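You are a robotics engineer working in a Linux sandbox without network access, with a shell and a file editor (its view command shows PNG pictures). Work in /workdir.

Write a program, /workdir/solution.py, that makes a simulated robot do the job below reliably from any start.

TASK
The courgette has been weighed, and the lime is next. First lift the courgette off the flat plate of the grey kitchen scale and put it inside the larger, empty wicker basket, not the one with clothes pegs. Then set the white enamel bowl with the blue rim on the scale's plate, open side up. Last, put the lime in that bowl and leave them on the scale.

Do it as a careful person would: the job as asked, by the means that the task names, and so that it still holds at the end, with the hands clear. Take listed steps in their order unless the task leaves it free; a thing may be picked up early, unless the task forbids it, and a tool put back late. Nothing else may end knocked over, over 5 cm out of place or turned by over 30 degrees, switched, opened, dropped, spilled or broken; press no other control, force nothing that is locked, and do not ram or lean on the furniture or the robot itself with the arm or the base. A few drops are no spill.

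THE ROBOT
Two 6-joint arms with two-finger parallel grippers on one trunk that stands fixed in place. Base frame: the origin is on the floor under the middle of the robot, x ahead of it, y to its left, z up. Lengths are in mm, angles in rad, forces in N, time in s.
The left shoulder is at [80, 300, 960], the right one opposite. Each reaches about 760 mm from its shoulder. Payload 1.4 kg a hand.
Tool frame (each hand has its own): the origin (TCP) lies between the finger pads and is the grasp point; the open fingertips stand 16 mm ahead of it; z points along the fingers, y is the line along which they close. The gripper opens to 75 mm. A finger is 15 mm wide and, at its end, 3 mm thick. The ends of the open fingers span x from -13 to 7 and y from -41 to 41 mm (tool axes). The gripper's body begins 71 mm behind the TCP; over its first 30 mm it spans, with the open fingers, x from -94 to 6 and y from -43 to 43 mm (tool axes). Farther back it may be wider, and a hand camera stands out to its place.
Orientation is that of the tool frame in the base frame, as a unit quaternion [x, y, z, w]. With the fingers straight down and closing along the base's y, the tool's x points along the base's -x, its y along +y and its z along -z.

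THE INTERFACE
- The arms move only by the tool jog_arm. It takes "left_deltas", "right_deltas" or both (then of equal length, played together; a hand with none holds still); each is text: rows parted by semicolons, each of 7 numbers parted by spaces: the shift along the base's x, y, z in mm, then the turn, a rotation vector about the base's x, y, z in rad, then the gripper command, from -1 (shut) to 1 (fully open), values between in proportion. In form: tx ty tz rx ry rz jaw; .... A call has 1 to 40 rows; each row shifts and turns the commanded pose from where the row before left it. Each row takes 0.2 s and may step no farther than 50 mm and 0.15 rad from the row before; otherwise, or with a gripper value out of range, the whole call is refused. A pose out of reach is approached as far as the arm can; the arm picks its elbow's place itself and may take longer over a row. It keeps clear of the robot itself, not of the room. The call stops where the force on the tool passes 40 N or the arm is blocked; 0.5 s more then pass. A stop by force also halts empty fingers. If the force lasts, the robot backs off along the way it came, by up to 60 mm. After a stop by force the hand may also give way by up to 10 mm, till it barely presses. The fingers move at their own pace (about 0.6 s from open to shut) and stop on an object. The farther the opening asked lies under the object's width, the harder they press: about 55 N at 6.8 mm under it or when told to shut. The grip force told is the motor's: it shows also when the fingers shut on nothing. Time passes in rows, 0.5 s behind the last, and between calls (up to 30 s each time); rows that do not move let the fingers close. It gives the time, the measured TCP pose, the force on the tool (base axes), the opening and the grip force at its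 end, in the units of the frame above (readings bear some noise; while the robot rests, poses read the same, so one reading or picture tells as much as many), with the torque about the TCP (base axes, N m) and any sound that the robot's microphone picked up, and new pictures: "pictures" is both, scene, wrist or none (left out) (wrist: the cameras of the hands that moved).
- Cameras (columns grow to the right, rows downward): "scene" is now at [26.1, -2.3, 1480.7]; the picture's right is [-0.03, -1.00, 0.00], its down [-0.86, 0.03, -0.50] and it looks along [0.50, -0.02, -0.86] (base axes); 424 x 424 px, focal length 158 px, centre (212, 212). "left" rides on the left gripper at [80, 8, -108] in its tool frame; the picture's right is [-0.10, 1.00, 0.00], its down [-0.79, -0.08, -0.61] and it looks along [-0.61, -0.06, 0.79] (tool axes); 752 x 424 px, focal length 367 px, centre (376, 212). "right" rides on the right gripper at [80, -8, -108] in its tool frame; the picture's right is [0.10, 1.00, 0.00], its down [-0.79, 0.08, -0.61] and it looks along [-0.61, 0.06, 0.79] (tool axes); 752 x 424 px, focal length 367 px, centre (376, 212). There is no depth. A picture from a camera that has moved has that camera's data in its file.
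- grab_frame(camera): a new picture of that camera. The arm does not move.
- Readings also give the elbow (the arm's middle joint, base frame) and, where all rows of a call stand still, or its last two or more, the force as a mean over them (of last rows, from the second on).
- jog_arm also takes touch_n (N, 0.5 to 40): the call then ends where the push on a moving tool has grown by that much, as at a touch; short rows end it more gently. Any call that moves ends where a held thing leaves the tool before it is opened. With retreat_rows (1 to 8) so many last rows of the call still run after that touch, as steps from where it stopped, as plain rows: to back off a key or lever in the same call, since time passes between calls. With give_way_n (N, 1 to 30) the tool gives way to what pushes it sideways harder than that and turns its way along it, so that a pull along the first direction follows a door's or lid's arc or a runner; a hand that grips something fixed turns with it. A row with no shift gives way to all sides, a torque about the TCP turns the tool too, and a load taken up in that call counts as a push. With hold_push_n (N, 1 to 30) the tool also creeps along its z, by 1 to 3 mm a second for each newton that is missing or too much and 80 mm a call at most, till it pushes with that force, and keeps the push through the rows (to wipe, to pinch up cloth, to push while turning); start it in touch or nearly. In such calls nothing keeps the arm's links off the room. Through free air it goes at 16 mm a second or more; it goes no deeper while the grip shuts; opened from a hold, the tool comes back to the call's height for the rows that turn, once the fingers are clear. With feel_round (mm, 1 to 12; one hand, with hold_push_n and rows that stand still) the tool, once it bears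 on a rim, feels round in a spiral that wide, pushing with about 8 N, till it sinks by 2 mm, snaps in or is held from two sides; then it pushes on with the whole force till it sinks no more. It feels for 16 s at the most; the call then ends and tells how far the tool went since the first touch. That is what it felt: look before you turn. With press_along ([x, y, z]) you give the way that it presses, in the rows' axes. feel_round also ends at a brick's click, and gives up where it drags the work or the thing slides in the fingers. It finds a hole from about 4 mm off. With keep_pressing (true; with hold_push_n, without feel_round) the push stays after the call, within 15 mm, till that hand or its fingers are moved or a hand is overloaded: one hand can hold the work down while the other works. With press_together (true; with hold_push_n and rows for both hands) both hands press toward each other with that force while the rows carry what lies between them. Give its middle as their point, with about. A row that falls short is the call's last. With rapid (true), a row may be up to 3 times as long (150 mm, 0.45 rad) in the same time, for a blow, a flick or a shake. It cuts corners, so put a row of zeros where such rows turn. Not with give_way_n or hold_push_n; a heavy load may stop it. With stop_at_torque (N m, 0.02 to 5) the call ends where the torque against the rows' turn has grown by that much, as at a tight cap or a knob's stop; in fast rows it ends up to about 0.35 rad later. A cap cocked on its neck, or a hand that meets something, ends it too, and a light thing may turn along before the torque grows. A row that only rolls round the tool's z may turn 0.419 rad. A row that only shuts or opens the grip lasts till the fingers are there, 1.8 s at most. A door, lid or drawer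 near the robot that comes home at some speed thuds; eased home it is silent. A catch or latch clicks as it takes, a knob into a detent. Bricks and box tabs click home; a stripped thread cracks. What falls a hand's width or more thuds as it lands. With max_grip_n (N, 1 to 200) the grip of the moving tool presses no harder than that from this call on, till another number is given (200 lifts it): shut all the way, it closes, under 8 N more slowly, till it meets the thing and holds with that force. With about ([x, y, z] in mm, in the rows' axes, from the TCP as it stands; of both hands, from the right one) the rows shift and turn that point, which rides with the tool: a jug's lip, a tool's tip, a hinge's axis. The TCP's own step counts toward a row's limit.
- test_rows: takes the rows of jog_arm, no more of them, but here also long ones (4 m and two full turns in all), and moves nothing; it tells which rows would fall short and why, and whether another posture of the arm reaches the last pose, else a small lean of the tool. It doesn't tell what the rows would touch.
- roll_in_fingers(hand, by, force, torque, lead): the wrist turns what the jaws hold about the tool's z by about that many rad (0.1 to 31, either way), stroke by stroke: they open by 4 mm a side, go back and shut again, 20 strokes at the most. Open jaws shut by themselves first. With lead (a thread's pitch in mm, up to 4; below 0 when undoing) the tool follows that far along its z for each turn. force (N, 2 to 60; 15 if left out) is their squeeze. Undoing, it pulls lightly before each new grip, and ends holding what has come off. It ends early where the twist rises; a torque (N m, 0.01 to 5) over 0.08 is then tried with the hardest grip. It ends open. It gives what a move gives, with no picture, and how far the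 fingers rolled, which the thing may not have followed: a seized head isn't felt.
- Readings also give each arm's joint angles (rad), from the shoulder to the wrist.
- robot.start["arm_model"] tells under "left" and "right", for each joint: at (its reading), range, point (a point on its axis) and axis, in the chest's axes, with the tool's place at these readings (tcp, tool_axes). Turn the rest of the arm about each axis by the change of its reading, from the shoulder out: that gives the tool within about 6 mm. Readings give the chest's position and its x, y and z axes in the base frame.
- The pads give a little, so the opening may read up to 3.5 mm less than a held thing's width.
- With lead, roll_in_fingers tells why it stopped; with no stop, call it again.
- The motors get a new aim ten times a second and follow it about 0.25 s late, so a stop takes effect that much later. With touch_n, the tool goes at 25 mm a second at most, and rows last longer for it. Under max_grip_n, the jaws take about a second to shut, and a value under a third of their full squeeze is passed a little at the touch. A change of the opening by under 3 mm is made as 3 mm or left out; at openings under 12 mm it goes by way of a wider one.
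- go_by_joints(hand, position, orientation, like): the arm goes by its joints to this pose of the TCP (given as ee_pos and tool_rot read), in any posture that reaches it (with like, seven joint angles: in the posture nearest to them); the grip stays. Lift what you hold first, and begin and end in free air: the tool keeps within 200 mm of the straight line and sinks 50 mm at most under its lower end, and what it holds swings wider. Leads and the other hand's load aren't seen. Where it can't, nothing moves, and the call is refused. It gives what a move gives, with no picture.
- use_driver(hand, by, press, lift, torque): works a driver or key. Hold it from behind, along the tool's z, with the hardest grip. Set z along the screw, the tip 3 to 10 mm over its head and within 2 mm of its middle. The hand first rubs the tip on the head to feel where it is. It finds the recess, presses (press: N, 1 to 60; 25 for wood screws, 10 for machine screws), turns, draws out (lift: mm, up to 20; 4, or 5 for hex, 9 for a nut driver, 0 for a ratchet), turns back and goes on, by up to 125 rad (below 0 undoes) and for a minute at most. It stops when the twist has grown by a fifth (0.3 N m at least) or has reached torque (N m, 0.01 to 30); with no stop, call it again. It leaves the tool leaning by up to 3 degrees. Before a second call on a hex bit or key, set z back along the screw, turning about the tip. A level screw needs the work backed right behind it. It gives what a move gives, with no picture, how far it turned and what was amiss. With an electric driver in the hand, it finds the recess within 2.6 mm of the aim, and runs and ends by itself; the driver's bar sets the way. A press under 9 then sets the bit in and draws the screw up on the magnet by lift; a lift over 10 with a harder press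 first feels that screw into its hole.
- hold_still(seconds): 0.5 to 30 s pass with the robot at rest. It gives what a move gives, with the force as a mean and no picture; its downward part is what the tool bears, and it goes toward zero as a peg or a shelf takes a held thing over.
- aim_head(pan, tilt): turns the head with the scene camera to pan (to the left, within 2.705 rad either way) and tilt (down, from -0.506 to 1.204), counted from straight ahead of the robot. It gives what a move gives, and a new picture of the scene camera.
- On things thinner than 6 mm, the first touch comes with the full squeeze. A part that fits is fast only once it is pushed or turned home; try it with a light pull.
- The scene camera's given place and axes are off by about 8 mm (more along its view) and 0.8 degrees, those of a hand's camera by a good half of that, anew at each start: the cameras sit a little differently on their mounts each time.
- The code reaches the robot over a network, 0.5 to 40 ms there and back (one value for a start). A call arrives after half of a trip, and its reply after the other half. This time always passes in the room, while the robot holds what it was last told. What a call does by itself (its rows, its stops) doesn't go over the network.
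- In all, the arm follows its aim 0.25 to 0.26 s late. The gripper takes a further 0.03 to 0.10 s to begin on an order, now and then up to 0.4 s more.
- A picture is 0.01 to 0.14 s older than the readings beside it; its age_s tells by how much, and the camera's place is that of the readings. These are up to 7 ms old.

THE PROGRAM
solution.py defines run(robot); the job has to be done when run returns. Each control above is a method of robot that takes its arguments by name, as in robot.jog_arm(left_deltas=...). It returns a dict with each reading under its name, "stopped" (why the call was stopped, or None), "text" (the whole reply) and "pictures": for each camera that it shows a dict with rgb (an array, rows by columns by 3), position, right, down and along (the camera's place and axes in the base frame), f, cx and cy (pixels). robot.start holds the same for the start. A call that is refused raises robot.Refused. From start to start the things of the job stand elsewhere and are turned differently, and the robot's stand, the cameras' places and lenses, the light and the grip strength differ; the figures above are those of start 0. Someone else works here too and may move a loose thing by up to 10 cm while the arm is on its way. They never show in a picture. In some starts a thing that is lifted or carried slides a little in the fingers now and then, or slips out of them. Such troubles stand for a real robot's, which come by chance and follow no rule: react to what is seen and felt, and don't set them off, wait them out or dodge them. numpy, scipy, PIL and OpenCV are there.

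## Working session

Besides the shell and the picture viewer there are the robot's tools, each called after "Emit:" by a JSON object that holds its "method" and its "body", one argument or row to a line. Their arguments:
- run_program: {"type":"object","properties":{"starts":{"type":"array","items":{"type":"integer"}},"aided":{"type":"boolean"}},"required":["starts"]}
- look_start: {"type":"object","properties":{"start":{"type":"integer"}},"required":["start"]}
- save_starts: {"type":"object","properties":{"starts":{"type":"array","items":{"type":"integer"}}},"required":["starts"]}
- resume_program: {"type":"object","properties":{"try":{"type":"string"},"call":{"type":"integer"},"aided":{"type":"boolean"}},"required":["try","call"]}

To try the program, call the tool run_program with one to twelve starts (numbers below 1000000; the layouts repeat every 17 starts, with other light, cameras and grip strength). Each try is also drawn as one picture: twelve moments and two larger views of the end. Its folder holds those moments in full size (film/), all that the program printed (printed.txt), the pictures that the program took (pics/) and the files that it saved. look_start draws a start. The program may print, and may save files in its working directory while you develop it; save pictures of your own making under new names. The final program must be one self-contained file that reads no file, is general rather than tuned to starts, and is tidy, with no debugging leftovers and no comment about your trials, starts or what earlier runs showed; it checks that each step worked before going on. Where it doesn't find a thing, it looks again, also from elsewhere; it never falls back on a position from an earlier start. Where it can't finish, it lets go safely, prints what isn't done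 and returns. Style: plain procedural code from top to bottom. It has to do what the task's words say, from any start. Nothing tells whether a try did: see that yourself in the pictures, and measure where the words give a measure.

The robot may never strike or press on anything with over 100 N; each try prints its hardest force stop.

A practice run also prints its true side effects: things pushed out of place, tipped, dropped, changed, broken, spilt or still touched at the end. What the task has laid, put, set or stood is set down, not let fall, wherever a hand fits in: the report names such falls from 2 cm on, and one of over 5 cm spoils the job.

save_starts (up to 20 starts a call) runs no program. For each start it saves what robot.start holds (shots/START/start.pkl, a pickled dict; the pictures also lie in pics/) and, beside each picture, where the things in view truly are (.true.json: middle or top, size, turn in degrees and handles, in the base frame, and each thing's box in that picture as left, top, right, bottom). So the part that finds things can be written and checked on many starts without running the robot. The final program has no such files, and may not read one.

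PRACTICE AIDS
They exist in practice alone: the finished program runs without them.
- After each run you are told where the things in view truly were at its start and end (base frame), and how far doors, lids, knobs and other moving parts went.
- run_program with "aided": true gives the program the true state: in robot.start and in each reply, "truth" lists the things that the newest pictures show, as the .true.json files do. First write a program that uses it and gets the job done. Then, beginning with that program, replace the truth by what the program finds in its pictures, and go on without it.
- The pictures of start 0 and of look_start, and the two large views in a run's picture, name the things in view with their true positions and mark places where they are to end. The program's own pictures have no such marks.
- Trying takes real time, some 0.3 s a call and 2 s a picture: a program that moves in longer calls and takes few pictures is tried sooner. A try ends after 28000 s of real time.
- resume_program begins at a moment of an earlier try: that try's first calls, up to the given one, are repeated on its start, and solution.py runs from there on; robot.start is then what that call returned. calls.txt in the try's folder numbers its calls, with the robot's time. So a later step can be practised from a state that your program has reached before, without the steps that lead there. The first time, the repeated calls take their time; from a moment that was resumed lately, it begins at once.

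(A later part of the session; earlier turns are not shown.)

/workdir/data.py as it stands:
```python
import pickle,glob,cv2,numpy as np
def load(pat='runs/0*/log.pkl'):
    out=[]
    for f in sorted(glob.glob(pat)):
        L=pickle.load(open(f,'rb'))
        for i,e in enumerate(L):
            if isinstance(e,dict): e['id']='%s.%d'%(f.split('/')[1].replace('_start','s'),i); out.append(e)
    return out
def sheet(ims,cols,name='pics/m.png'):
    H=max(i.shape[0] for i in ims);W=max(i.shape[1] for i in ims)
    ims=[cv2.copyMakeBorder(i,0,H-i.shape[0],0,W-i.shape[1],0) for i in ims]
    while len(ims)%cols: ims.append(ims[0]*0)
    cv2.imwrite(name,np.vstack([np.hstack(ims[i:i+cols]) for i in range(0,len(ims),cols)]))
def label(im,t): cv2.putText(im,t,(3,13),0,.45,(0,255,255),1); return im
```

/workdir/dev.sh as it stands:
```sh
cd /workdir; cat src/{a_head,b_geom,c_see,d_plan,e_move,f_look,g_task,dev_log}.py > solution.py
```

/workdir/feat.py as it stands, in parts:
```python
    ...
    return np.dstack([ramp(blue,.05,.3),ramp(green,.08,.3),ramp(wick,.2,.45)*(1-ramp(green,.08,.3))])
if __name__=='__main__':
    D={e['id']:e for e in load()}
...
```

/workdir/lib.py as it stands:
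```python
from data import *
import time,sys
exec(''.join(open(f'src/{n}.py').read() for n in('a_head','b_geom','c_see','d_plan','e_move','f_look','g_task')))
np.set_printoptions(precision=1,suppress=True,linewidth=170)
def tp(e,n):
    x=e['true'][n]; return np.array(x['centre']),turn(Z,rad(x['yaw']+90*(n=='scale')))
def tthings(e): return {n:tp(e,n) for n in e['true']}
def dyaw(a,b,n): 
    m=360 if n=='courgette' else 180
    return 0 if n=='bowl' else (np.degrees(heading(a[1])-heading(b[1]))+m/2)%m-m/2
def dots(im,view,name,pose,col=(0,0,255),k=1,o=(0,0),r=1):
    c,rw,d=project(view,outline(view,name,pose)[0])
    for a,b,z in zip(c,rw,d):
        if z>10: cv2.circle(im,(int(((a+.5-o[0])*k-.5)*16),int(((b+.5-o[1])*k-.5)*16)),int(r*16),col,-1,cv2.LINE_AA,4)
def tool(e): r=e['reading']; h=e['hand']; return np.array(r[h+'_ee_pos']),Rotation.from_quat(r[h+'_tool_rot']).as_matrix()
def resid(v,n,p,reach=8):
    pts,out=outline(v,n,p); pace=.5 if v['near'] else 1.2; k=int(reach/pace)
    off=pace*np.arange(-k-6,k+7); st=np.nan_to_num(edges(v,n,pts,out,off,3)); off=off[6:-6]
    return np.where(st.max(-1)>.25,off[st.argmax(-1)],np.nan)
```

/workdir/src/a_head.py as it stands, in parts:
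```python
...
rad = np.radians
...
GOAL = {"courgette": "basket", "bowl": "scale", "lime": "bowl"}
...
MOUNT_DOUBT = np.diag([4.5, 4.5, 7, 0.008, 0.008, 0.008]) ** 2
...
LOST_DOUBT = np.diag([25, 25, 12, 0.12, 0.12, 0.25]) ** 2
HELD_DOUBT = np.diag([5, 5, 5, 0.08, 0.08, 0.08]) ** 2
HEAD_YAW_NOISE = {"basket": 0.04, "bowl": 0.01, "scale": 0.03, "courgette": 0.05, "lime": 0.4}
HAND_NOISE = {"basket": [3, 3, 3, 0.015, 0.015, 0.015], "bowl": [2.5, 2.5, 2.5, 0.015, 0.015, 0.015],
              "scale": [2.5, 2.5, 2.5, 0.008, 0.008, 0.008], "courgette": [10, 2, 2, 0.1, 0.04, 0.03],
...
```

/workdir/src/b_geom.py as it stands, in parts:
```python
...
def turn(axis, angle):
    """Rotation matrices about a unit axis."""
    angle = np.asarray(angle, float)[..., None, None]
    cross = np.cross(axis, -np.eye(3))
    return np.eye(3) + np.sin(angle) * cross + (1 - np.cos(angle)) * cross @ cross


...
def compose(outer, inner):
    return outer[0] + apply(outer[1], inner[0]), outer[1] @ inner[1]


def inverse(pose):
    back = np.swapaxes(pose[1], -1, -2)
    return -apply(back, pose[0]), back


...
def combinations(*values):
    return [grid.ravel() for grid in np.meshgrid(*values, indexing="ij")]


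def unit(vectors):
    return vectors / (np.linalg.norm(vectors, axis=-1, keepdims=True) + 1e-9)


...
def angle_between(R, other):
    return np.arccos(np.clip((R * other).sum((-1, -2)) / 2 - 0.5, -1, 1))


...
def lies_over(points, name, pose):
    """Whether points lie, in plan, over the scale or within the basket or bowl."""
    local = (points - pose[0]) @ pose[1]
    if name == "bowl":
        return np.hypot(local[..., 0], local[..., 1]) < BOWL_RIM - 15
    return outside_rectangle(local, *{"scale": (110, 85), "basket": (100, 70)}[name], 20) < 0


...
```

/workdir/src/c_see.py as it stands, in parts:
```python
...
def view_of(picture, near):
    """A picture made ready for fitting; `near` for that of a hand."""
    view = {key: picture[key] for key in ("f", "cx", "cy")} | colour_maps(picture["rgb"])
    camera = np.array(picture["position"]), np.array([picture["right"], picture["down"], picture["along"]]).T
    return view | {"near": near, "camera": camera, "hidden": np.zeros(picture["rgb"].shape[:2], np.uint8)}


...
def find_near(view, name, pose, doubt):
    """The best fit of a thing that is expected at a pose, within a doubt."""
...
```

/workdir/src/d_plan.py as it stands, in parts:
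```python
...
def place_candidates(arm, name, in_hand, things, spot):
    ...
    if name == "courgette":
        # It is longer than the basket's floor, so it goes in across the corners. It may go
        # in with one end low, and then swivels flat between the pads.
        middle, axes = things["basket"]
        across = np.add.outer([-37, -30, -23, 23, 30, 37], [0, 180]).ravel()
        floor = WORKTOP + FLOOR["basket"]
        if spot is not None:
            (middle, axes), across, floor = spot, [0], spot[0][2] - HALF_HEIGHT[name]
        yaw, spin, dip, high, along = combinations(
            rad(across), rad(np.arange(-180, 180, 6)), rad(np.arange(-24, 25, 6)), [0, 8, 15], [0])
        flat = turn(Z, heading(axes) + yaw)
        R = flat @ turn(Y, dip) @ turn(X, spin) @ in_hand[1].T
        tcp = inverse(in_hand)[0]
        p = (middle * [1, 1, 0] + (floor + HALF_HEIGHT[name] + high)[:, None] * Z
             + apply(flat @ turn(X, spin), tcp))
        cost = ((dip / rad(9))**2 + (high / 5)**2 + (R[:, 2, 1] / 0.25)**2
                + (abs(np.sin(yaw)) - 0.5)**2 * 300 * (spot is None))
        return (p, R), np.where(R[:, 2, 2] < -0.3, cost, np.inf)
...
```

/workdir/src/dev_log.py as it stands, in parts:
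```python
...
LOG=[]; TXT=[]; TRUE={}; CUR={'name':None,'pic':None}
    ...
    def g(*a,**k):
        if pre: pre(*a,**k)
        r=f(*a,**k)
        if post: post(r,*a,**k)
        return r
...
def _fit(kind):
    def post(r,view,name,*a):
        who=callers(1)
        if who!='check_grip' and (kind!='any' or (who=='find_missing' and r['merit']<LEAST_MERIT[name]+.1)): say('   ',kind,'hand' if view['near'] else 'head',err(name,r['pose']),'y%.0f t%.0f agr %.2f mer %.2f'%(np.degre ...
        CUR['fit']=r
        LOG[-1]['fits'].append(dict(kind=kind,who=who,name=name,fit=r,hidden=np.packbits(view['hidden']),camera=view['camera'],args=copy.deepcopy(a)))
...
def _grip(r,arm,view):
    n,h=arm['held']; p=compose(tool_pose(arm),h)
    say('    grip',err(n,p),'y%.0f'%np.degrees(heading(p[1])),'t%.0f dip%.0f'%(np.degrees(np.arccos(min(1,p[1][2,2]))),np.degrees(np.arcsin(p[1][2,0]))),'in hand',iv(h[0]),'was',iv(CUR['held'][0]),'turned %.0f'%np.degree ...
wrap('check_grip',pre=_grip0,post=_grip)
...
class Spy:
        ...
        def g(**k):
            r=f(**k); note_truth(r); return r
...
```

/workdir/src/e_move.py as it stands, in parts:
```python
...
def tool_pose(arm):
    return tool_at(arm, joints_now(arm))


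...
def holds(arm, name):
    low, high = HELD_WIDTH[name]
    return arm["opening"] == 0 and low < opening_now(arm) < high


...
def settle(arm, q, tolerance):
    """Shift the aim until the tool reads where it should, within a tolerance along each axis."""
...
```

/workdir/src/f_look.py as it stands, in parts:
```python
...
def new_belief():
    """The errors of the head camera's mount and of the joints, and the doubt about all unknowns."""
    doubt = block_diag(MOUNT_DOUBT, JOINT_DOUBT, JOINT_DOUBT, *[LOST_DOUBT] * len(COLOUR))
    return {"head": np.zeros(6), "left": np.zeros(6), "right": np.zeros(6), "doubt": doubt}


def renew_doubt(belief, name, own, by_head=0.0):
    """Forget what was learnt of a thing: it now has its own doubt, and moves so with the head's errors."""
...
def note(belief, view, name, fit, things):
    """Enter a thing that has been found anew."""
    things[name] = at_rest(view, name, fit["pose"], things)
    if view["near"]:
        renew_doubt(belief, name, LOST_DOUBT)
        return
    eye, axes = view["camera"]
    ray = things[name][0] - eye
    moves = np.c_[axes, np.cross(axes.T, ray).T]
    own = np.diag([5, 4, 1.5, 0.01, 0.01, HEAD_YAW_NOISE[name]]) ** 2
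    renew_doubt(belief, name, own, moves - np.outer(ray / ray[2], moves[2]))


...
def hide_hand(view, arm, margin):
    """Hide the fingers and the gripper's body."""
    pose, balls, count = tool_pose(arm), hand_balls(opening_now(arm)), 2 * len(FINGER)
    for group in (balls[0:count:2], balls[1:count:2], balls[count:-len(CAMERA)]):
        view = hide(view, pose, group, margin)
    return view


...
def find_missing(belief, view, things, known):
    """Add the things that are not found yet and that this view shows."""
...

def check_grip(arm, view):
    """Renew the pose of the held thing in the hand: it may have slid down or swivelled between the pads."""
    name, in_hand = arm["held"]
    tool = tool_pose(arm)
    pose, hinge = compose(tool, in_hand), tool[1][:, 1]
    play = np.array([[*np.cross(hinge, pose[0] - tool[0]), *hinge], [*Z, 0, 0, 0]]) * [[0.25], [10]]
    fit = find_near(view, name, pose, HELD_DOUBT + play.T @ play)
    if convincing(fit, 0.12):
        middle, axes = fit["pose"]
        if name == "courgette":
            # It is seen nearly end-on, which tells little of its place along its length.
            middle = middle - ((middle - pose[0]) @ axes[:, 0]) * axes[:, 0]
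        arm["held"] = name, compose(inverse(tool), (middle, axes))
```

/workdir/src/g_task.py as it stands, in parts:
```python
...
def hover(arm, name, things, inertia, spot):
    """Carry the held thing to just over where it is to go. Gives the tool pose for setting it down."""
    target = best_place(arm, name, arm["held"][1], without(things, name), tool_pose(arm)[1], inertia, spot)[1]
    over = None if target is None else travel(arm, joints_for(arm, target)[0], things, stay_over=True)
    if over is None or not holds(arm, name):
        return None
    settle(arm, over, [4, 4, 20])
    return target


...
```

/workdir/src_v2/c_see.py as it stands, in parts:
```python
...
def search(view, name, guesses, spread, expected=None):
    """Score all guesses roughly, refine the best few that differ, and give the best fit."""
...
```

```bash
cd /workdir && for s in 34 33; do echo "## $s"; grep -v "^ *[0-9.]* [lr] [a-z_]*<\|^    true\|plan\|follow\|near head" runs/012_start$s/log.txt | cut -c1-140; done
```

```text
## 34
SURVEY ba[-28 29 0] bo[-22 -1 0] sc[-26 11 0] co[-28 13 0] li[-22 6 0]
=== move courgette
    near hand sc[8 3 11] y-4 t2 agr 0.29 mer 0.28
    near hand ba[-5 13 -11] y150 t3 agr 0.49 mer 0.44
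    hand True bias [7 -6 2 9 -14 15] ba[-4 7 0] bo[-7 -3 0] sc[-8 3 0] co[-10 5 0] li[-6 0 0]
    near hand sc[-9 -1 7] y0 t0 agr 0.43 mer 0.42
    near hand co[-5 -1 5] y-89 t2 agr 0.60 mer 0.57
    hand True bias [8 1 5 3 -16 13] ba[-1 4 -1] bo[-4 -5 0] sc[-6 -1 0] co[-6 2 1] li[-4 -2 0]
    near hand sc[-7 -1 0] y-0 t1 agr 0.39 mer 0.39
    near hand co[-4 2 1] y-89 t2 agr 0.55 mer 0.51
    hand True bias [8 2 5 2 -17 14] ba[-1 4 -1] bo[-4 -5 0] sc[-6 -1 0] co[-5 2 1] li[-3 -2 0]
    grip co[-1 2 -4] y-89 t6 dip-6 in hand [-3 -2 4] was [-5 0 -2] turned 6 agr 0.25 mer 0.19 co[543 -62 981] y-90 t1
    grip co[4 -4 -19] y179 t4 dip-2 in hand [3 0 16] was [-3 -2 4] turned 15 agr 0.28 mer 0.19 co[536 -447 1063] y179 t13
    near hand sc[-6 -1 0] y0 t0 agr 0.00 mer 0.00
    near hand ba[-6 -1 -1] y149 t1 agr 0.34 mer 0.32
    hand True bias [11 1 5 2 -17 11] ba[-3 3 -1] bo[-5 -5 0] sc[-7 0 0] li[-5 -2 0]
  lower to [543 -450 969] tilt 26 lean -12 slant  23 thing at [546 -454 954] held err co[5 -2 -17]
  lowered -10 held err co[2 0 -18] co[546 -455 962] y179 t7 ba[551 -457 965] y-31 t0
SURVEY ba[-4 5 0] bo[-5 -5 0] sc[-6 -1 0] co[0 5 0] li[-5 -2 0]
=== move bowl
    near hand sc[0 -15 1] y-1 t1 agr 0.60 mer 0.60
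    hand True bias [3 -4 1 15 7 2] ba[-3 3 0] bo[-3 -6 0] sc[-3 -3 0] co[1 3 0] li[-3 -3 0]
    near hand sc[-3 -3 0] y-0 t0 agr 0.00 mer 0.00
    near hand bo[-12 6 3] y0 t0 agr 0.70 mer 0.69
    hand True bias [1 -4 4 13 4 2] ba[-4 4 0] bo[-11 1 0] sc[-6 -4 0] co[0 4 0] li[-7 -1 0]
    near hand sc[-6 -4 0] y-0 t0 agr 0.00 mer 0.00
    near hand bo[-13 2 1] y0 t0 agr 0.64 mer 0.63
    hand True bias [0 -4 5 13 4 2] ba[-4 4 0] bo[-12 1 0] sc[-6 -4 0] co[0 4 0] li[-7 0 0]
    grip bo[-10 0 1] y1 t4 dip4 in hand [-12 -59 40] was [-4 -58 43] turned 3 agr 0.60 mer 0.60 bo[513 305 990] y-18 t4
    grip bo[-9 4 2] y-12 t6 dip6 in hand [-13 -58 40] was [-12 -59 40] turned 1 agr 0.60 mer 0.60 bo[557 -65 1007] y-32 t6
    near hand sc[-6 -1 2] y-1 t1 agr 0.25 mer 0.25
    hand True bias [0 -2 5 9 3 5] ba[-3 4 0] sc[-4 -4 0] co[1 4 0] li[-6 -1 0]
  lower to [484 -57 997] tilt 24 lean -23 slant  -5 thing at [554 -63 982] held err bo[-7 5 1]
  lowered 0 held err bo[-8 4 0] bo[563 -69 983] y-32 t5 sc[540 -59 934] y-90 t0
SURVEY ba[-3 4 0] bo[-1 0 0] sc[-6 0 0] co[1 4 0] li[-5 0 0]
=== move lime
    near hand sc[-14 0 -1] y1 t0 agr 0.25 mer 0.25
    near hand bo[-14 -1 5] y0 t0 agr 0.75 mer 0.75
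    hand True bias [10 4 7 -4 -19 10] ba[-5 3 0] bo[-10 -2 0] sc[-10 0 0] co[0 3 0] li[-7 -2 0]
    head says None li[-7 -2 0]
    near hand sc[-10 -6 -3] y-0 t0 agr 0.25 mer 0.25
    near hand li[-14 -6 5] y38 t4 agr 0.96 mer 0.94
    hand True bias [11 8 2 -4 -20 11] ba[-5 2 0] bo[-10 -2 0] sc[-10 -3 -1] co[0 2 0] li[-11 -5 1]
    head says None li[-11 -5 1]
    near hand sc[-10 -6 -2] y-0 t0 agr 0.29 mer 0.29
    near hand li[-13 -7 2] y39 t3 agr 0.95 mer 0.93
    hand True bias [13 9 1 -5 -21 12] ba[-5 2 0] bo[-10 -2 0] sc[-10 -3 -1] co[0 2 0] li[-12 -6 1]
    grip li[-12 -5 -1] y38 t1 dip1 in hand [-7 -1 -6] was [-8 0 -8] turned 1 agr 0.55 mer 0.53 li[510 96 972] y39 t2
    grip li[-7 -4 -2] y41 t1 dip-0 in hand [-7 -1 -5] was [-7 -1 -6] turned 1 agr 0.58 mer 0.55 li[564 -68 1053] y41 t0
    near hand sc[-10 -3 -1] y-0 t0 agr 0.00 mer 0.00
    near hand bo[-5 -4 2] y0 t1 agr 0.60 mer 0.60
    hand True bias [15 8 3 -6 -23 10] ba[-4 1 0] bo[-7 -2 0] sc[-9 -3 -1] co[1 1 0]
  lower to [563 -68 970] tilt 39 lean   0 slant  39 thing at [566 -68 979] held err li[-10 -2 -2]
  lowered -11 held err li[-9 -2 -2] li[574 -64 970] y41 t4 bo[564 -70 979] y-32 t0
SURVEY ba[-4 1 0] bo[-3 -2 0] sc[-9 -3 0] co[0 1 0] li[-8 -2 1]
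## 33
SURVEY ba[1 19 0] bo[19 30 0] sc[7 18 0] co[7 20 0] li[13 23 0]
=== move courgette
    near hand sc[3 -1 -10] y2 t1 agr 0.36 mer 0.35
    near hand ba[6 12 -1] y105 t1 agr 0.49 mer 0.48
    hand True bias [3 -3 -3 8 6 -20] ba[3 10 0] bo[18 21 0] sc[6 8 0] co[7 13 0] li[12 15 0]
    near hand sc[3 18 11] y1 t1 agr 0.38 mer 0.37
    near hand co[1 21 3] y-90 t2 agr 0.57 mer 0.54
    hand True bias [-4 2 2 11 8 -16] ba[1 8 -1] bo[14 20 0] sc[4 8 0] co[2 13 0] li[9 14 0]
    head says None co[2 13 0]
    near hand sc[4 10 2] y0 t1 agr 0.22 mer 0.20
    near hand co[2 25 1] y-91 t1 agr 0.54 mer 0.48
    hand True bias [-6 2 3 12 9 -15] ba[1 8 -1] bo[14 21 0] sc[4 9 0] co[2 14 0] li[9 15 0]
    grip co[-2 15 2] y-97 t3 dip-3 in hand [19 0 -9] was [19 0 -9] turned 0 agr 0.18 mer 0.08 co[599 14 973] y-95 t1
    grip co[4 10 -8] y-106 t16 dip13 in hand [22 -2 -6] was [19 0 -9] turned 3 agr 0.30 mer 0.25 co[600 -311 1070] y-108 t19
    near hand sc[3 4 -7] y1 t0 agr 0.17 mer 0.13
    near hand ba[10 6 -4] y103 t1 agr 0.22 mer 0.22
    hand True bias [-6 0 3 18 10 -16] ba[3 7 -1] bo[13 19 0] sc[3 8 0] li[9 14 0]
  lower to [617 -278 970] tilt 33 lean -26 slant  20 thing at [616 -301 969] held err co[1 11 -8]
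  lowered -4 held err co[-5 15 3] co[624 -315 962] y-101 t5 ba[613 -308 965] y104 t0
SURVEY ba[1 10 0] bo[13 20 0] sc[5 9 0] co[-3 -9 0] li[9 13 0]
=== move bowl
    near hand sc[0 2 -22] y-0 t2 agr 0.74 mer 0.74
    hand True bias [6 -12 -12 1 -2 5] ba[2 7 0] bo[14 17 0] sc[6 5 0] co[-3 -12 0] li[10 11 0]
    head says moved bo[14 15 0]
    near hand sc[6 5 0] y1 t0 agr 0.00 mer 0.00
    near hand bo[9 14 2] y-0 t1 agr 0.43 mer 0.42
    hand True bias [5 -11 -12 1 -2 8] ba[1 7 0] bo[10 14 0] sc[6 5 0] co[-3 -12 0] li[8 10 0]
    near hand sc[6 5 0] y1 t0 agr 0.00 mer 0.00
    near hand bo[10 9 3] y-0 t2 agr 0.63 mer 0.62
    hand True bias [7 -10 -9 1 -6 11] ba[1 7 0] bo[10 11 0] sc[5 4 -1] co[-3 -12 0] li[8 9 0]
    near hand sc[5 4 -1] y1 t0 agr 0.00 mer 0.00
    near hand bo[10 9 2] y-0 t1 agr 0.61 mer 0.61
    hand True bias [9 -9 -7 0 -8 11] ba[1 6 0] bo[10 11 0] sc[6 4 -1] co[-3 -13 0] li[8 8 0]
    grip bo[4 2 7] y1 t1 dip1 in hand [-4 -67 30] was [3 -64 38] turned 2 agr 0.41 mer 0.40 bo[586 357 986] y53 t4
    grip bo[8 8 12] y-5 t7 dip6 in hand [-9 -65 31] was [-4 -67 30] turned 1 agr 0.46 mer 0.44 bo[602 21 994] y47 t7
    near hand sc[19 7 6] y1 t0 agr 0.21 mer 0.21
    hand True bias [5 -6 -5 -2 -11 8] ba[5 3 0] sc[13 2 0] co[0 -15 0] li[11 7 0]
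  lower to [549 31 985] tilt 26 lean -25 slant   3 thing at [621 21 986] held err bo[8 5 7]
  lowered 7 held err bo[7 6 6] bo[615 15 988] y47 t10 sc[590 19 934] y-90 t0
SURVEY ba[5 3 0] bo[17 3 0] sc[6 3 0] co[1 -14 0] li[10 5 0]
=== move lime
    near hand sc[6 1 -6] y1 t1 agr 0.37 mer 0.35
    near hand bo[3 4 3] y-0 t1 agr 0.79 mer 0.79
    hand True bias [8 -5 -6 -4 -14 7] ba[2 5 0] bo[7 5 0] sc[7 2 -1] co[-1 -13 0] li[8 6 0]
    near hand sc[10 -1 -4] y1 t1 agr 0.58 mer 0.54
    near hand li[5 -2 6] y158 t1 agr 0.97 mer 0.95
    hand True bias [13 -3 -4 -11 -19 -3] ba[4 3 0] bo[9 3 0] sc[11 1 -1] co[1 -15 0] li[7 0 1]
    head says None li[7 0 1]
    near hand sc[11 -1 -5] y-0 t1 agr 0.50 mer 0.42
    near hand li[7 -3 4] y157 t1 agr 0.97 mer 0.96
    hand True bias [15 -2 -3 -12 -21 -5] ba[5 2 0] bo[10 3 0] sc[12 1 -2] co[1 -15 0] li[8 -1 1]
    grip li[9 -1 2] y156 t3 dip-3 in hand [-4 -4 -3] was [-3 0 -3] turned 0 agr 0.56 mer 0.54 li[565 197 976] y-1 t6
    grip li[16 0 7] y-166 t27 dip-23 in hand [-5 -5 -2] was [-4 -4 -3] turned 6 agr 0.60 mer 0.57 li[613 15 1062] y39 t32
    near hand sc[12 1 -2] y-0 t0 agr 0.00 mer 0.00
    near hand bo[18 -1 11] y0 t0 agr 0.80 mer 0.78
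    hand True bias [16 0 2 -11 -24 -5] ba[6 1 0] bo[13 1 1] sc[13 0 -2] co[3 -17 0]
  lower to [639 18 974] tilt 54 lean   0 slant  54 thing at [639 12 979] held err li[15 0 -1]
  lowered -7 held err li[15 1 -1] li[624 10 973] y36 t24 bo[617 15 979] y45 t0
SURVEY ba[6 1 0] bo[18 1 0] sc[7 1 0] co[2 -17 0] li[8 0 1]
```

```bash
cd /workdir && cat > show.py <<'E'
from lib import *
def draw(e,k=1.0):
    near=e['kind']=='close'; v=view_of(e['pic'],near)
    im=e['pic']['rgb'][...,::-1].copy(); o=(0,0)
    h=np.unpackbits(e['fits'][-1]['hidden'])[:im.shape[0]*im.shape[1]].reshape(im.shape[:2]).astype(np.uint8) if e['fits'] else np.zeros(im.shape[:2],np.uint8)
    if not near: o=(40,130); im=im[130:330,40:394]; h=h[130:330,40:394]; k=2.12*k
    im=cv2.resize(im,None,fx=k,fy=k,interpolation=cv2.INTER_CUBIC); h=cv2.resize(h,im.shape[1::-1],interpolation=cv2.INTER_NEAREST)
    cv2.drawContours(im,cv2.findContours(h,cv2.RETR_LIST,cv2.CHAIN_APPROX_NONE)[0],-1,(255,120,0),1)
    t=''
    for f in e['fits']:
        v['camera']=f['camera']
        if f['who']=='check_grip': dots(im,v,f['name'],f['args'][0],(0,255,255),k,o,1.5)
        dots(im,v,f['name'],f['fit']['pose'],(0,0,255) if f['who']!='check_grip' else (255,0,255),k,o,2 if near else 1)
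        t+=' %s %.2f'%(f['name'][:2],f['fit']['merit'])
    return label(im,e['id']+t)
if __name__=='__main__':
    ims=[]
    if sys.argv[1]=='grip':
        for e in load(sys.argv[3]):
            if any(f['who']=='check_grip' and f['name']==sys.argv[2] for f in e['fits']): ims.append(draw(e,.56))
        sheet(ims[:12],3)
    else:
        for a in sys.argv[1:]:
            r,s,i=a.replace('s','.').split('.'); ims.append(draw(load(f'runs/{r}_start{s}/log.pkl')[int(i)],0.85))
        sheet(ims,2)
E
python show.py grip courgette 'runs/012*/log.pkl'
```

```text
(no output)
```

View /workdir/pics/m.png

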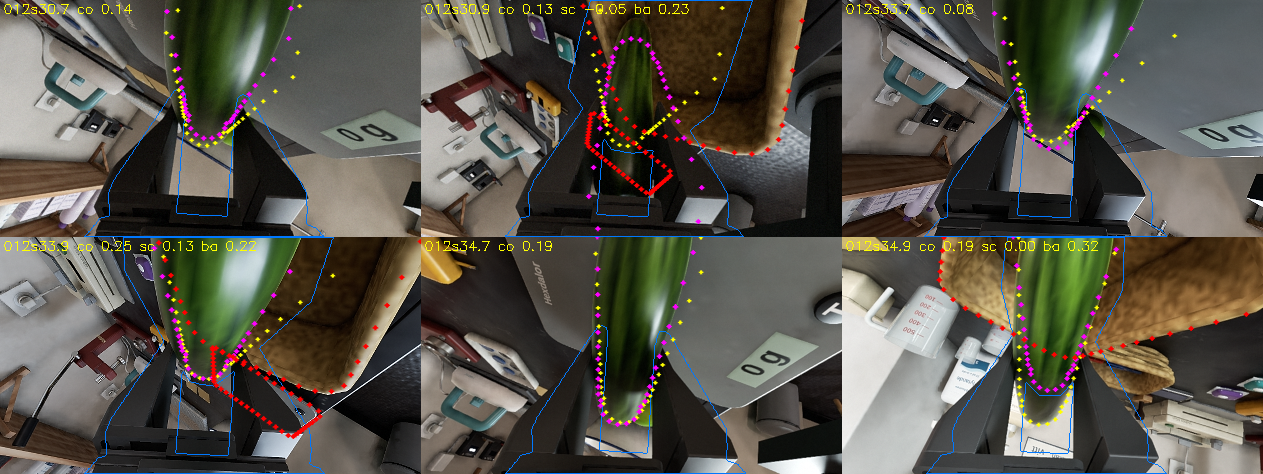

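```bash
cd /workdir && sed -n '10,11p;17,62p' runs/012_start30/log.txt | cut -c1-150
```

```text
  plan left courgette inf
  plan right courgette 32.7 [593 3 971] tilt 43 lean -27 slant  35
  plan right courgette 33.0 [592 26 971] tilt 47 lean -27 slant  40
 32.6 r travel<line_up 11 [560 -21 1030] lag [1 -4 8] op 75.0 0 co[600 21 966] y-90 t0 
    near head co[-6 4 0] y-90 t0 agr 0.36 mer 0.34
    near hand sc[6 9 7] y1 t1 agr 0.39 mer 0.33
    near hand co[3 19 1] y-92 t1 agr 0.61 mer 0.59
    hand True bias [-4 0 5 -2 -5 -13] ba[5 0 0] bo[-1 8 0] sc[0 7 0] co[1 11 0] li[0 6 0]
  follow [599 33 970] tilt 51 lean -27 slant  45
 36.1 r slide<line_up 6 [578 6 990] lag [-1 -3 2] op 75.0 0 co[600 21 966] y-90 t0 
 37.1 r settle<line_up 2 [582 8 995] lag [0 -2 1] op 75.0 0 co[600 21 966] y-90 t0 
    near head co[2 10 1] y-88 t0 agr 0.28 mer 0.27
    near hand sc[1 9 1] y1 t1 agr 0.24 mer 0.20
    near hand co[2 27 0] y-92 t1 agr 0.45 mer 0.32
    hand True bias [-5 -1 5 0 -5 -11] ba[4 0 0] bo[-1 9 0] sc[0 7 0] co[1 13 0] li[0 7 0]
  follow [599 36 970] tilt 51 lean -27 slant  45
 40.9 r slide<pick 6 [600 37 975] lag [1 -1 8] op 75.0 0 co[600 21 966] y-90 t0 
 44.3 r set_fingers<pick 3 [601 38 970] lag [1 0 2] op 42.8 17 co[601 21 966] y-94 t1 
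 46.5 r lift<pick 6 [593 31 979] lag [-5 -6 -33] op 42.0 18 co[591 16 972] y-95 t2 
    grip co[3 11 3] y-98 t3 dip-2 in hand [6 0 0] was [6 0 0] turned 0 agr 0.25 mer 0.14 co[591 16 972] y-95 t2
 51.2 r travel<hover 18 [562 -332 1079] lag [-5 1 -20] op 42.0 18 co[565 -348 1086] y-92 t26 
 52.4 r settle<hover 3 [570 -334 1086] lag [-8 2 -12] op 42.1 18 co[598 -328 1047] y-34 t53 
    near head ba[3 3 3] y127 t0 agr 0.58 mer 0.58
    grip co[-26 -31 45] y-97 t26 dip25 in hand [6 0 0] was [6 0 0] turned 0 agr 0.23 mer 0.13 co[597 -308 1041] y-11 t66
    near hand sc[0 5 -3] y1 t0 agr 0.04 mer -0.05
    near hand ba[5 -3 -1] y126 t1 agr 0.25 mer 0.23
    hand True bias [-4 -2 5 4 -6 -11] ba[3 -2 0] bo[-2 9 0] sc[-1 7 0] li[-1 6 0]
 55.5 r travel<hover 4 [564 -333 1073] lag [-7 2 -10] op 41.5 18 co[591 -309 1026] y-12 t67 
 58.3 r settle<hover 3 [581 -335 1079] lag [0 0 0] op 9.8 0 co[585 -333 952] y-20 t97 STOP stopped in row 3 (right hand): the held thing left the tool
  lower to [586 -336 957] tilt 25 lean -19 slant  16 thing at [588 -342 956] held err co[-2 -8 126]
 60.7 r lift<lower 9 [593 -336 996] lag [-1 1 5] op 0.0 0 co[585 -334 952] y-20 t96 
  lowered 39 held err co[9 -8 43] co[585 -334 952] y-20 t96 ba[584 -339 965] y-53 t0
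 62.6 r lift<put 7 [588 -336 1032] lag [-1 0 -9] op 0.0 0 co[585 -334 952] y-20 t96 
 65.0 r set_fingers<let_go 3 [588 -335 1031] lag [-1 1 -10] op 61.4 0 co[585 -334 952] y-20 t96 
 66.3 r slide<let_go 4 [576 -343 1077] lag [-1 1 4] op 61.4 0 co[585 -334 952] y-20 t96 
 71.7 r travel<park 24 [153 -625 1089] lag [3 0 0] op 61.4 0 co[585 -334 952] y-20 t96 
    any head co[-1 6 -2] y-26 t0 agr 0.44 mer 0.34
SURVEY ba[6 2 0] bo[-3 8 0] sc[0 6 0] co[-5 9 2] li[-1 6 0]
    true co[585 -334 952] y-20 t96 ba[584 -339 965] y-53 t0 bo[600 353 961] y-87 t0 li[574 178 948] y-51 t0 sc[590 21 934] y-90 t0
=== move bowl
  plan left bowl 1.1 [524 348 976] tilt 21 lean -20 slant  -5
  plan right bowl inf
 82.9 l travel<go_over 29 [544 94 1085] lag [-1 1 1] op 75.0 0 bo[600 353 961] y-87 t0 
    near head sc[-2 5 2] y1 t0 agr 0.62 mer 0.62
    near hand sc[-6 1 -14] y-1 t2 agr 0.75 mer 0.74
    hand True bias [1 -7 -7 -3 12 0] ba[7 1 0] bo[-1 9 0] sc[2 6 0] co[-4 8 2] li[0 7 0]
  plan left bowl 1.1 [525 349 976] tilt 21 lean -20 slant  -5
 91.6 l travel<line_up 33 [502 350 1042] lag [3 0 -5] op 55.0 0 bo[600 353 961] y-87 t0 
```

```bash
cd /workdir && python - <<'E'
from data import *
L=load('runs/012_start30/log.pkl')
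ims=[cv2.resize(L[i]['pic']['rgb'][:,150:600,::-1],None,fx=.94,fy=.94) for i in (7,9)]
ims.insert(1,cv2.resize(L[8]['pic']['rgb'][150:280,250:380,::-1],(400,400),interpolation=cv2.INTER_CUBIC))
sheet(ims,3)
E
ls runs/012_start30 runs/012_start30/film; grep -c . runs/012_start30/calls.txt; sed -n 22,34p runs/012_start30/calls.txt | cut -c1-120
```

```text
runs/012_start30:
calls.txt
film
film.png
log.pkl
log.txt
pics
printed.txt
solution.py

runs/012_start30/film:
00_0s.png
01_15s.png
02_34s.png
03_53s.png
04_72s.png
05_84s.png
06_97s.png
07_112s.png
08_129s.png
09_147s.png
10_168s.png
11_179s.png
95
22 46.5 s jog_arm
23 46.5 s grab_frame
24 51.2 s jog_arm
25 52.4 s jog_arm
26 53.4 s aim_head
27 53.8 s grab_frame
28 55.5 s jog_arm
29 58.3 s jog_arm
30 60.7 s jog_arm
31 62.6 s jog_arm
32 65.0 s jog_arm
33 66.3 s jog_arm
34 71.7 s jog_arm
```

View /workdir/pics/m.png

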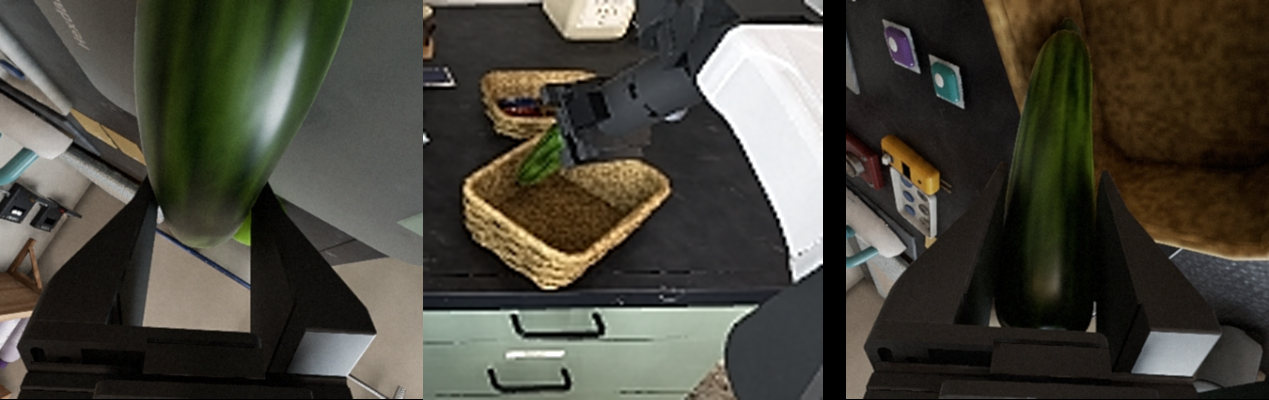

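```bash
cd /workdir && cat > t_scene.py <<'E'
from lib import *
import lib
D=[e for e in load(sys.argv[1] if len(sys.argv)>1 else 'runs/0*/log.pkl') if (e['kind']=='survey' or (e.get('who')=='survey' and e['kind']=='head')) and not (e['id'].startswith('009s21') and int(e['id'].split('.')[1])>14) and not e['id'].startswith('011s34')]
from multiprocessing import Pool
cv2.setNumThreads(1)
_f=find_in
def find_in(v,n,th,area):
    f=_f(v,n,th,area); M.setdefault(n,f['merit']); return f
lib.find_in=find_in
def one(e):
    global M
    v=view_of(e['pic'],False); T=tthings(e); th={}; M={}
    find_missing(new_belief(),v,th,{})
    if len(th)<5: print(e['id'],'missing',M); return None
    # take out the camera's error, as told by scale, basket and lime
    A=[];b=[]
    def slope(n):
        ray=th[n][0]-v['camera'][0]; ax=v['camera'][1]; m=np.c_[ax,np.cross(ax.T,ray).T]; return (m-np.outer(ray/ray[2],m[2]))[:2]
    for n in ('scale','basket','lime'): A.append(slope(n)); b.append((T[n][0]-th[n][0])[:2])
    A=np.vstack(A); b=np.concatenate(b); h=MOUNT_DOUBT@A.T@np.linalg.solve(A@MOUNT_DOUBT@A.T+9*np.eye(6),b)
    out={}
    for n in th:
        d=(th[n][0]-T[n][0])[:2]+slope(n)@h; u=unit((th[n][0]-v['camera'][0])[:2])
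        k=n+('*' if (n in GOAL and lies_over(T[n][0],GOAL[n],T[GOAL[n]])) or (n=='scale' and lies_over(T['bowl'][0],n,T[n])) else '')
        out[k]=np.r_[d@u,u[0]*d[1]-u[1]*d[0],dyaw(th[n],T[n],'lime' if n=='courgette' else n),M[n]]
    return out
with Pool(2) as P: R=[r for r in P.map(one,D) if r]
np.set_printoptions(precision=2)
for n in sorted({k for r in R for k in r}):
    A=np.array([r[n] for r in R if n in r]); print(n,len(A),'mean',A.mean(0),'sd',A.std(0),'lowest',np.sort(A[:,3])[:4])
E
time python t_scene.py
```

```text
basket 96 mean [-0.21  0.49  0.14  0.77] sd [1.13 1.33 0.87 0.12] lowest [0.53 0.55 0.56 0.58]
bowl 52 mean [ 1.76 -0.74  0.    1.  ] sd [2.9  2.45 0.   0.  ] lowest [0.97 0.99 0.99 0.99]
bowl* 44 mean [7.17 0.08 0.   0.97] sd [2.37 0.88 0.   0.05] lowest [0.75 0.81 0.89 0.9 ]
courgette 26 mean [-1.3   2.77 -2.67  0.8 ] sd [1.99 1.45 0.81 0.07] lowest [0.65 0.68 0.7  0.72]
courgette* 70 mean [ 0.43  1.96 -5.5   0.46] sd [ 8.85 13.81  5.21  0.1 ] lowest [0.24 0.25 0.27 0.28]
lime 75 mean [ 0.89  0.08 -3.82  0.95] sd [ 1.25  1.07 11.03  0.05] lowest [0.79 0.8  0.82 0.83]
lime* 21 mean [ 0.54 -0.21  4.14  0.84] sd [ 1.56  1.11 16.34  0.14] lowest [0.46 0.59 0.66 0.75]
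scale 52 mean [-0.64 -0.39  0.12  0.9 ] sd [0.8  0.67 0.51 0.09] lowest [0.71 0.78 0.79 0.8 ]
scale* 44 mean [-1.15 -0.23  0.24  0.6 ] sd [1.07 0.9  0.62 0.03] lowest [0.55 0.55 0.57 0.57]
real	3m45.945s
user	7m22.831s
sys	0m1.442s
```

```bash
cd /workdir && cat > ed.py <<'E'
def sub(f,a,b):
    s=open(f).read(); assert s.count(a)>=1,(f,a); open(f,'w').write(s.replace(a,b))
def between(f,a,b,new):
    s=open(f).read(); i=s.index(a); j=s.index(b,i) if b else len(s); open(f,'w').write(s[:i]+new+s[j:])
H,G,C,P,M,L,T,D=['src/%s.py'%n for n in('a_head','b_geom','c_see','d_plan','e_move','f_look','g_task','dev_log')]
E
python - <<'E'
from ed import *
between(H,'HELD_DOUBT =','HAND_NOISE','''HELD_DOUBT = np.diag([3, 3, 3, 0.04, 0.04, 0.04]) ** 2
HEAD_NOISE = {"basket": [3, 3, 1, 0.01, 0.01, 0.025], "bowl": [6, 4, 1, 0.01, 0.01, 0.01],
              "scale": [2.5, 2.5, 1, 0.005, 0.005, 0.015], "courgette": [4, 4, 2, 0.01, 0.01, 0.05],
              "lime": [3, 3, 2, 0.01, 0.01, 0.4]}
''')
sub(L,'''    own = np.diag([5, 4, 1.5, 0.01, 0.01, HEAD_YAW_NOISE[name]]) ** 2
    renew_doubt(belief, name, own, moves''','''    renew_doubt(belief, name, np.diag(HEAD_NOISE[name]) ** 2, moves''')
between(L,'def check_grip',None,'''def check_grip(arm, view):
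    """Renew the pose of the held thing in the hand: it may have slid down or swivelled between the pads."""
    name, in_hand = arm["held"]
    tool = tool_pose(arm)
    before, hinge = compose(tool, in_hand), tool[1][:, 1]
    best = find_near(view, name, before, HELD_DOUBT)
    to_beat = best["merit"] + 0.08
    for swivel in rad([0, -30, 30, -60, 60] if name == "courgette" else [0]):
        pose = compose(tool, compose((0 * Z, turn(Y, swivel)), in_hand))
        play = np.array([[*np.cross(hinge, pose[0] - tool[0]), *hinge], [*Z, 0, 0, 0], [*pose[1][:, 0], 0, 0, 0]])
        play *= [[0.25], [10], [5 + 25 * abs(swivel)]]
        fit = find_near(view, name, pose, 3 * HELD_DOUBT + play.T @ play)
        if fit["merit"] > to_beat:
            best, to_beat = fit, fit["merit"]
    if best["agrees"] > 0.15 and best["merit"] > 0.1:
        arm["held"] = name, compose(inverse(tool), best["pose"])
''')
sub(P,'rad(np.arange(-24, 25, 6)), [0, 8, 15], [0])','rad([*range(-24, 25, 6), -36, 36, -48, 48]), [0, 8, 15])')
sub(P,'yaw, spin, dip, high, along = combinations(','yaw, spin, dip, high = combinations(')
sub(T,'''    settle(arm, over, [4, 4, 20])
    return target''','''    settle(arm, over, [4, 4, 20])
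    return target if holds(arm, name) else None''')
sub(D,"'agr %.2f mer %.2f'%(CUR['fit']['agrees'],CUR['fit']['merit'])","'mer',*['%.2f'%f['fit']['merit'] for f in LOG[-1]['fits']]")
E
cat > t_grip.py <<'E'
from lib import *
import lib
_f=find_near
def fn(*a):
    f=_f(*a); M.append('%.2f/%.2f'%(f['agrees'],f['merit'])); return f
lib.find_near=fn
for e in load(sys.argv[1]):
    if not any(f['who']=='check_grip' and f['name']=='courgette' for f in e['fits']): continue
    arm=e['arm']|{'reading':e['reading']}; v=view_of(e['pic'],True); v['camera']=e['fits'][0]['camera']; v=hide_hand(v,arm,3)
    h0=arm['held'][1]; M=[]; T=tp(e,'courgette'); p0=compose(tool_pose(arm),h0); check_grip(arm,v); p=compose(tool_pose(arm),arm['held'][1])
    print(e['id'],'err',(p0[0]-T[0]).round(),'->',(p[0]-T[0]).round(),'yaw %.0f -> %.0f'%(dyaw(p0,T,'courgette'),dyaw(p,T,'courgette')),'turn %.0f'%np.degrees(angle_between(p[1],p0[1])),*M)
E
python t_grip.py 'runs/012*/log.pkl'; bash dev.sh
```

```text
012s30.7 err [ 3. 11.  3.] -> [  5. -23. -18.] yaw -3 -> 2 turn 12 0.10/-0.05 0.22/0.11 0.20/0.12 0.13/0.02 0.10/0.04 0.13/-0.03
012s30.9 err [-26. -31.  45.] -> [ 2.  4. -6.] yaw -86 -> -155 turn 58 0.23/0.09 0.35/0.23 0.42/0.35 0.61/0.53 0.39/0.34 0.64/0.46
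012s33.7 err [-2. 15.  2.] -> [ 17.  57. -16.] yaw -2 -> -1 turn 13 0.20/0.08 0.17/0.08 0.25/0.14 0.47/0.29 0.18/0.10 0.14/0.04
012s33.9 err [ 0. 11. -5.] -> [ 4. 12. -6.] yaw -1 -> 1 turn 2 0.27/0.22 0.30/0.25 0.28/0.24 0.31/0.24 0.08/0.03 0.13/0.03
012s34.7 err [-5.  1.  1.] -> [-1.  2. -4.] yaw 0 -> 1 turn 6 0.18/0.11 0.25/0.19 0.22/0.18 0.28/0.13 0.18/0.13 0.26/0.10
012s34.9 err [ 4. -3. -5.] -> [-29.  -5. -29.] yaw 1 -> 0 turn 1 0.16/0.07 0.27/0.20 0.26/0.22 0.27/0.16 0.15/0.08 0.32/0.15
```

```bash
cd /workdir && python - <<'E'
from ed import *
sub(L,'to_beat = best["merit"] + 0.08','to_beat = max(best["merit"] + 0.06, 0.38)')
E
python t_grip.py 'runs/012*/log.pkl' | cut -c1-90; bash dev.sh; cat > summ.py <<'E'
import sys,glob,re
for f in sorted(glob.glob('runs/%s_start*/log.txt'%sys.argv[1])):
    out=[]
    for l in open(f):
        l=l.strip()
        if l.startswith('=== move'): out.append('\n   '+l[9:11]+':')
        elif 'STOP' in l: out.append('STOP(%s %s)'%(l.split()[2].split('<')[0],re.sub(r'stopped in row \d+ \(\w+ hand\): ','',l.split('STOP')[1])[:22].strip()))
        elif l.startswith('SURPRISE'): out.append(l[:11])
        elif l.startswith('head says moved'): out.append('moved-'+l.split()[3][:2])
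        elif l.startswith('hand False'): out.append('unseen')
        elif l.startswith('follow None'): out.append('noplan')
        elif 'set_fingers<pick' in l: out.append('op'+l.split(' op ')[1].split()[0])
        elif l.startswith('lowered'): out.append('low'+l.split()[1]+' e'+re.search(r'\[.*?\]',l).group(0)+' z'+re.findall(r'\[(.*?)\]',l)[1].split()[2]+' '+re.search(r' (t\d+)',l).group(1) if len(re.findall(r'\[',l))>1 else 'low'+l.split()[1])
        elif l.startswith('grip'):
            a,b=[[int(x) for x in g.split()] for g in re.findall(r'(?:in hand|was) \[(.*?)\]',l)]; d=sum((x-y)**2 for x,y in zip(a,b))**.5; t=int(l.split('turned')[1].split()[0])
            if d>13 or t>12: out.append('slid%d/%d'%(d,t))
        elif 'Traceback' in l: out.append('CRASH')
    print(f.split('/')[1],*out)
E
python summ.py 012
```

```text
012s30.7 err [ 3. 11.  3.] -> [ 3. 11.  3.] yaw -3 -> -3 turn 0 0.10/-0.05 0.22/0.11 0.20/
012s30.9 err [-26. -31.  45.] -> [ 2.  4. -6.] yaw -86 -> -155 turn 58 0.23/0.09 0.35/0.23
012s33.7 err [-2. 15.  2.] -> [-2. 15.  2.] yaw -2 -> -2 turn 0 0.20/0.08 0.17/0.08 0.25/0
012s33.9 err [ 0. 11. -5.] -> [ 4. 12. -6.] yaw -1 -> 1 turn 2 0.27/0.22 0.30/0.25 0.28/0.
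012s34.7 err [-5.  1.  1.] -> [-2.  2.  1.] yaw 0 -> 1 turn 2 0.18/0.11 0.25/0.19 0.22/0.1
012s34.9 err [ 4. -3. -5.] -> [ 4. -3. -5.] yaw 1 -> 1 turn 0 0.16/0.07 0.27/0.20 0.26/0.2
012_start30 
   co: op42.8 STOP(settle the held thing left t) low39 e[9 -8 43] z952 t96 
   bo: op3.4 low4 e[6 7 3] z983 t5 
   li: op44.8 low-9 e[4 8 -3] z973 t20
012_start33 
   co: op42.7 low-4 e[-5 15 3] z962 t5 
   bo: moved-bo op7.0 low7 e[7 6 6] z988 t10 
   li: op48.8 low-7 e[15 1 -1] z973 t24
012_start34 
   co: op40.1 slid13/15 low-10 e[2 0 -18] z962 t7 
   bo: op2.7 low0 e[-8 4 0] z983 t5 
   li: op44.6 low-11 e[-9 -2 -2] z970 t4
```

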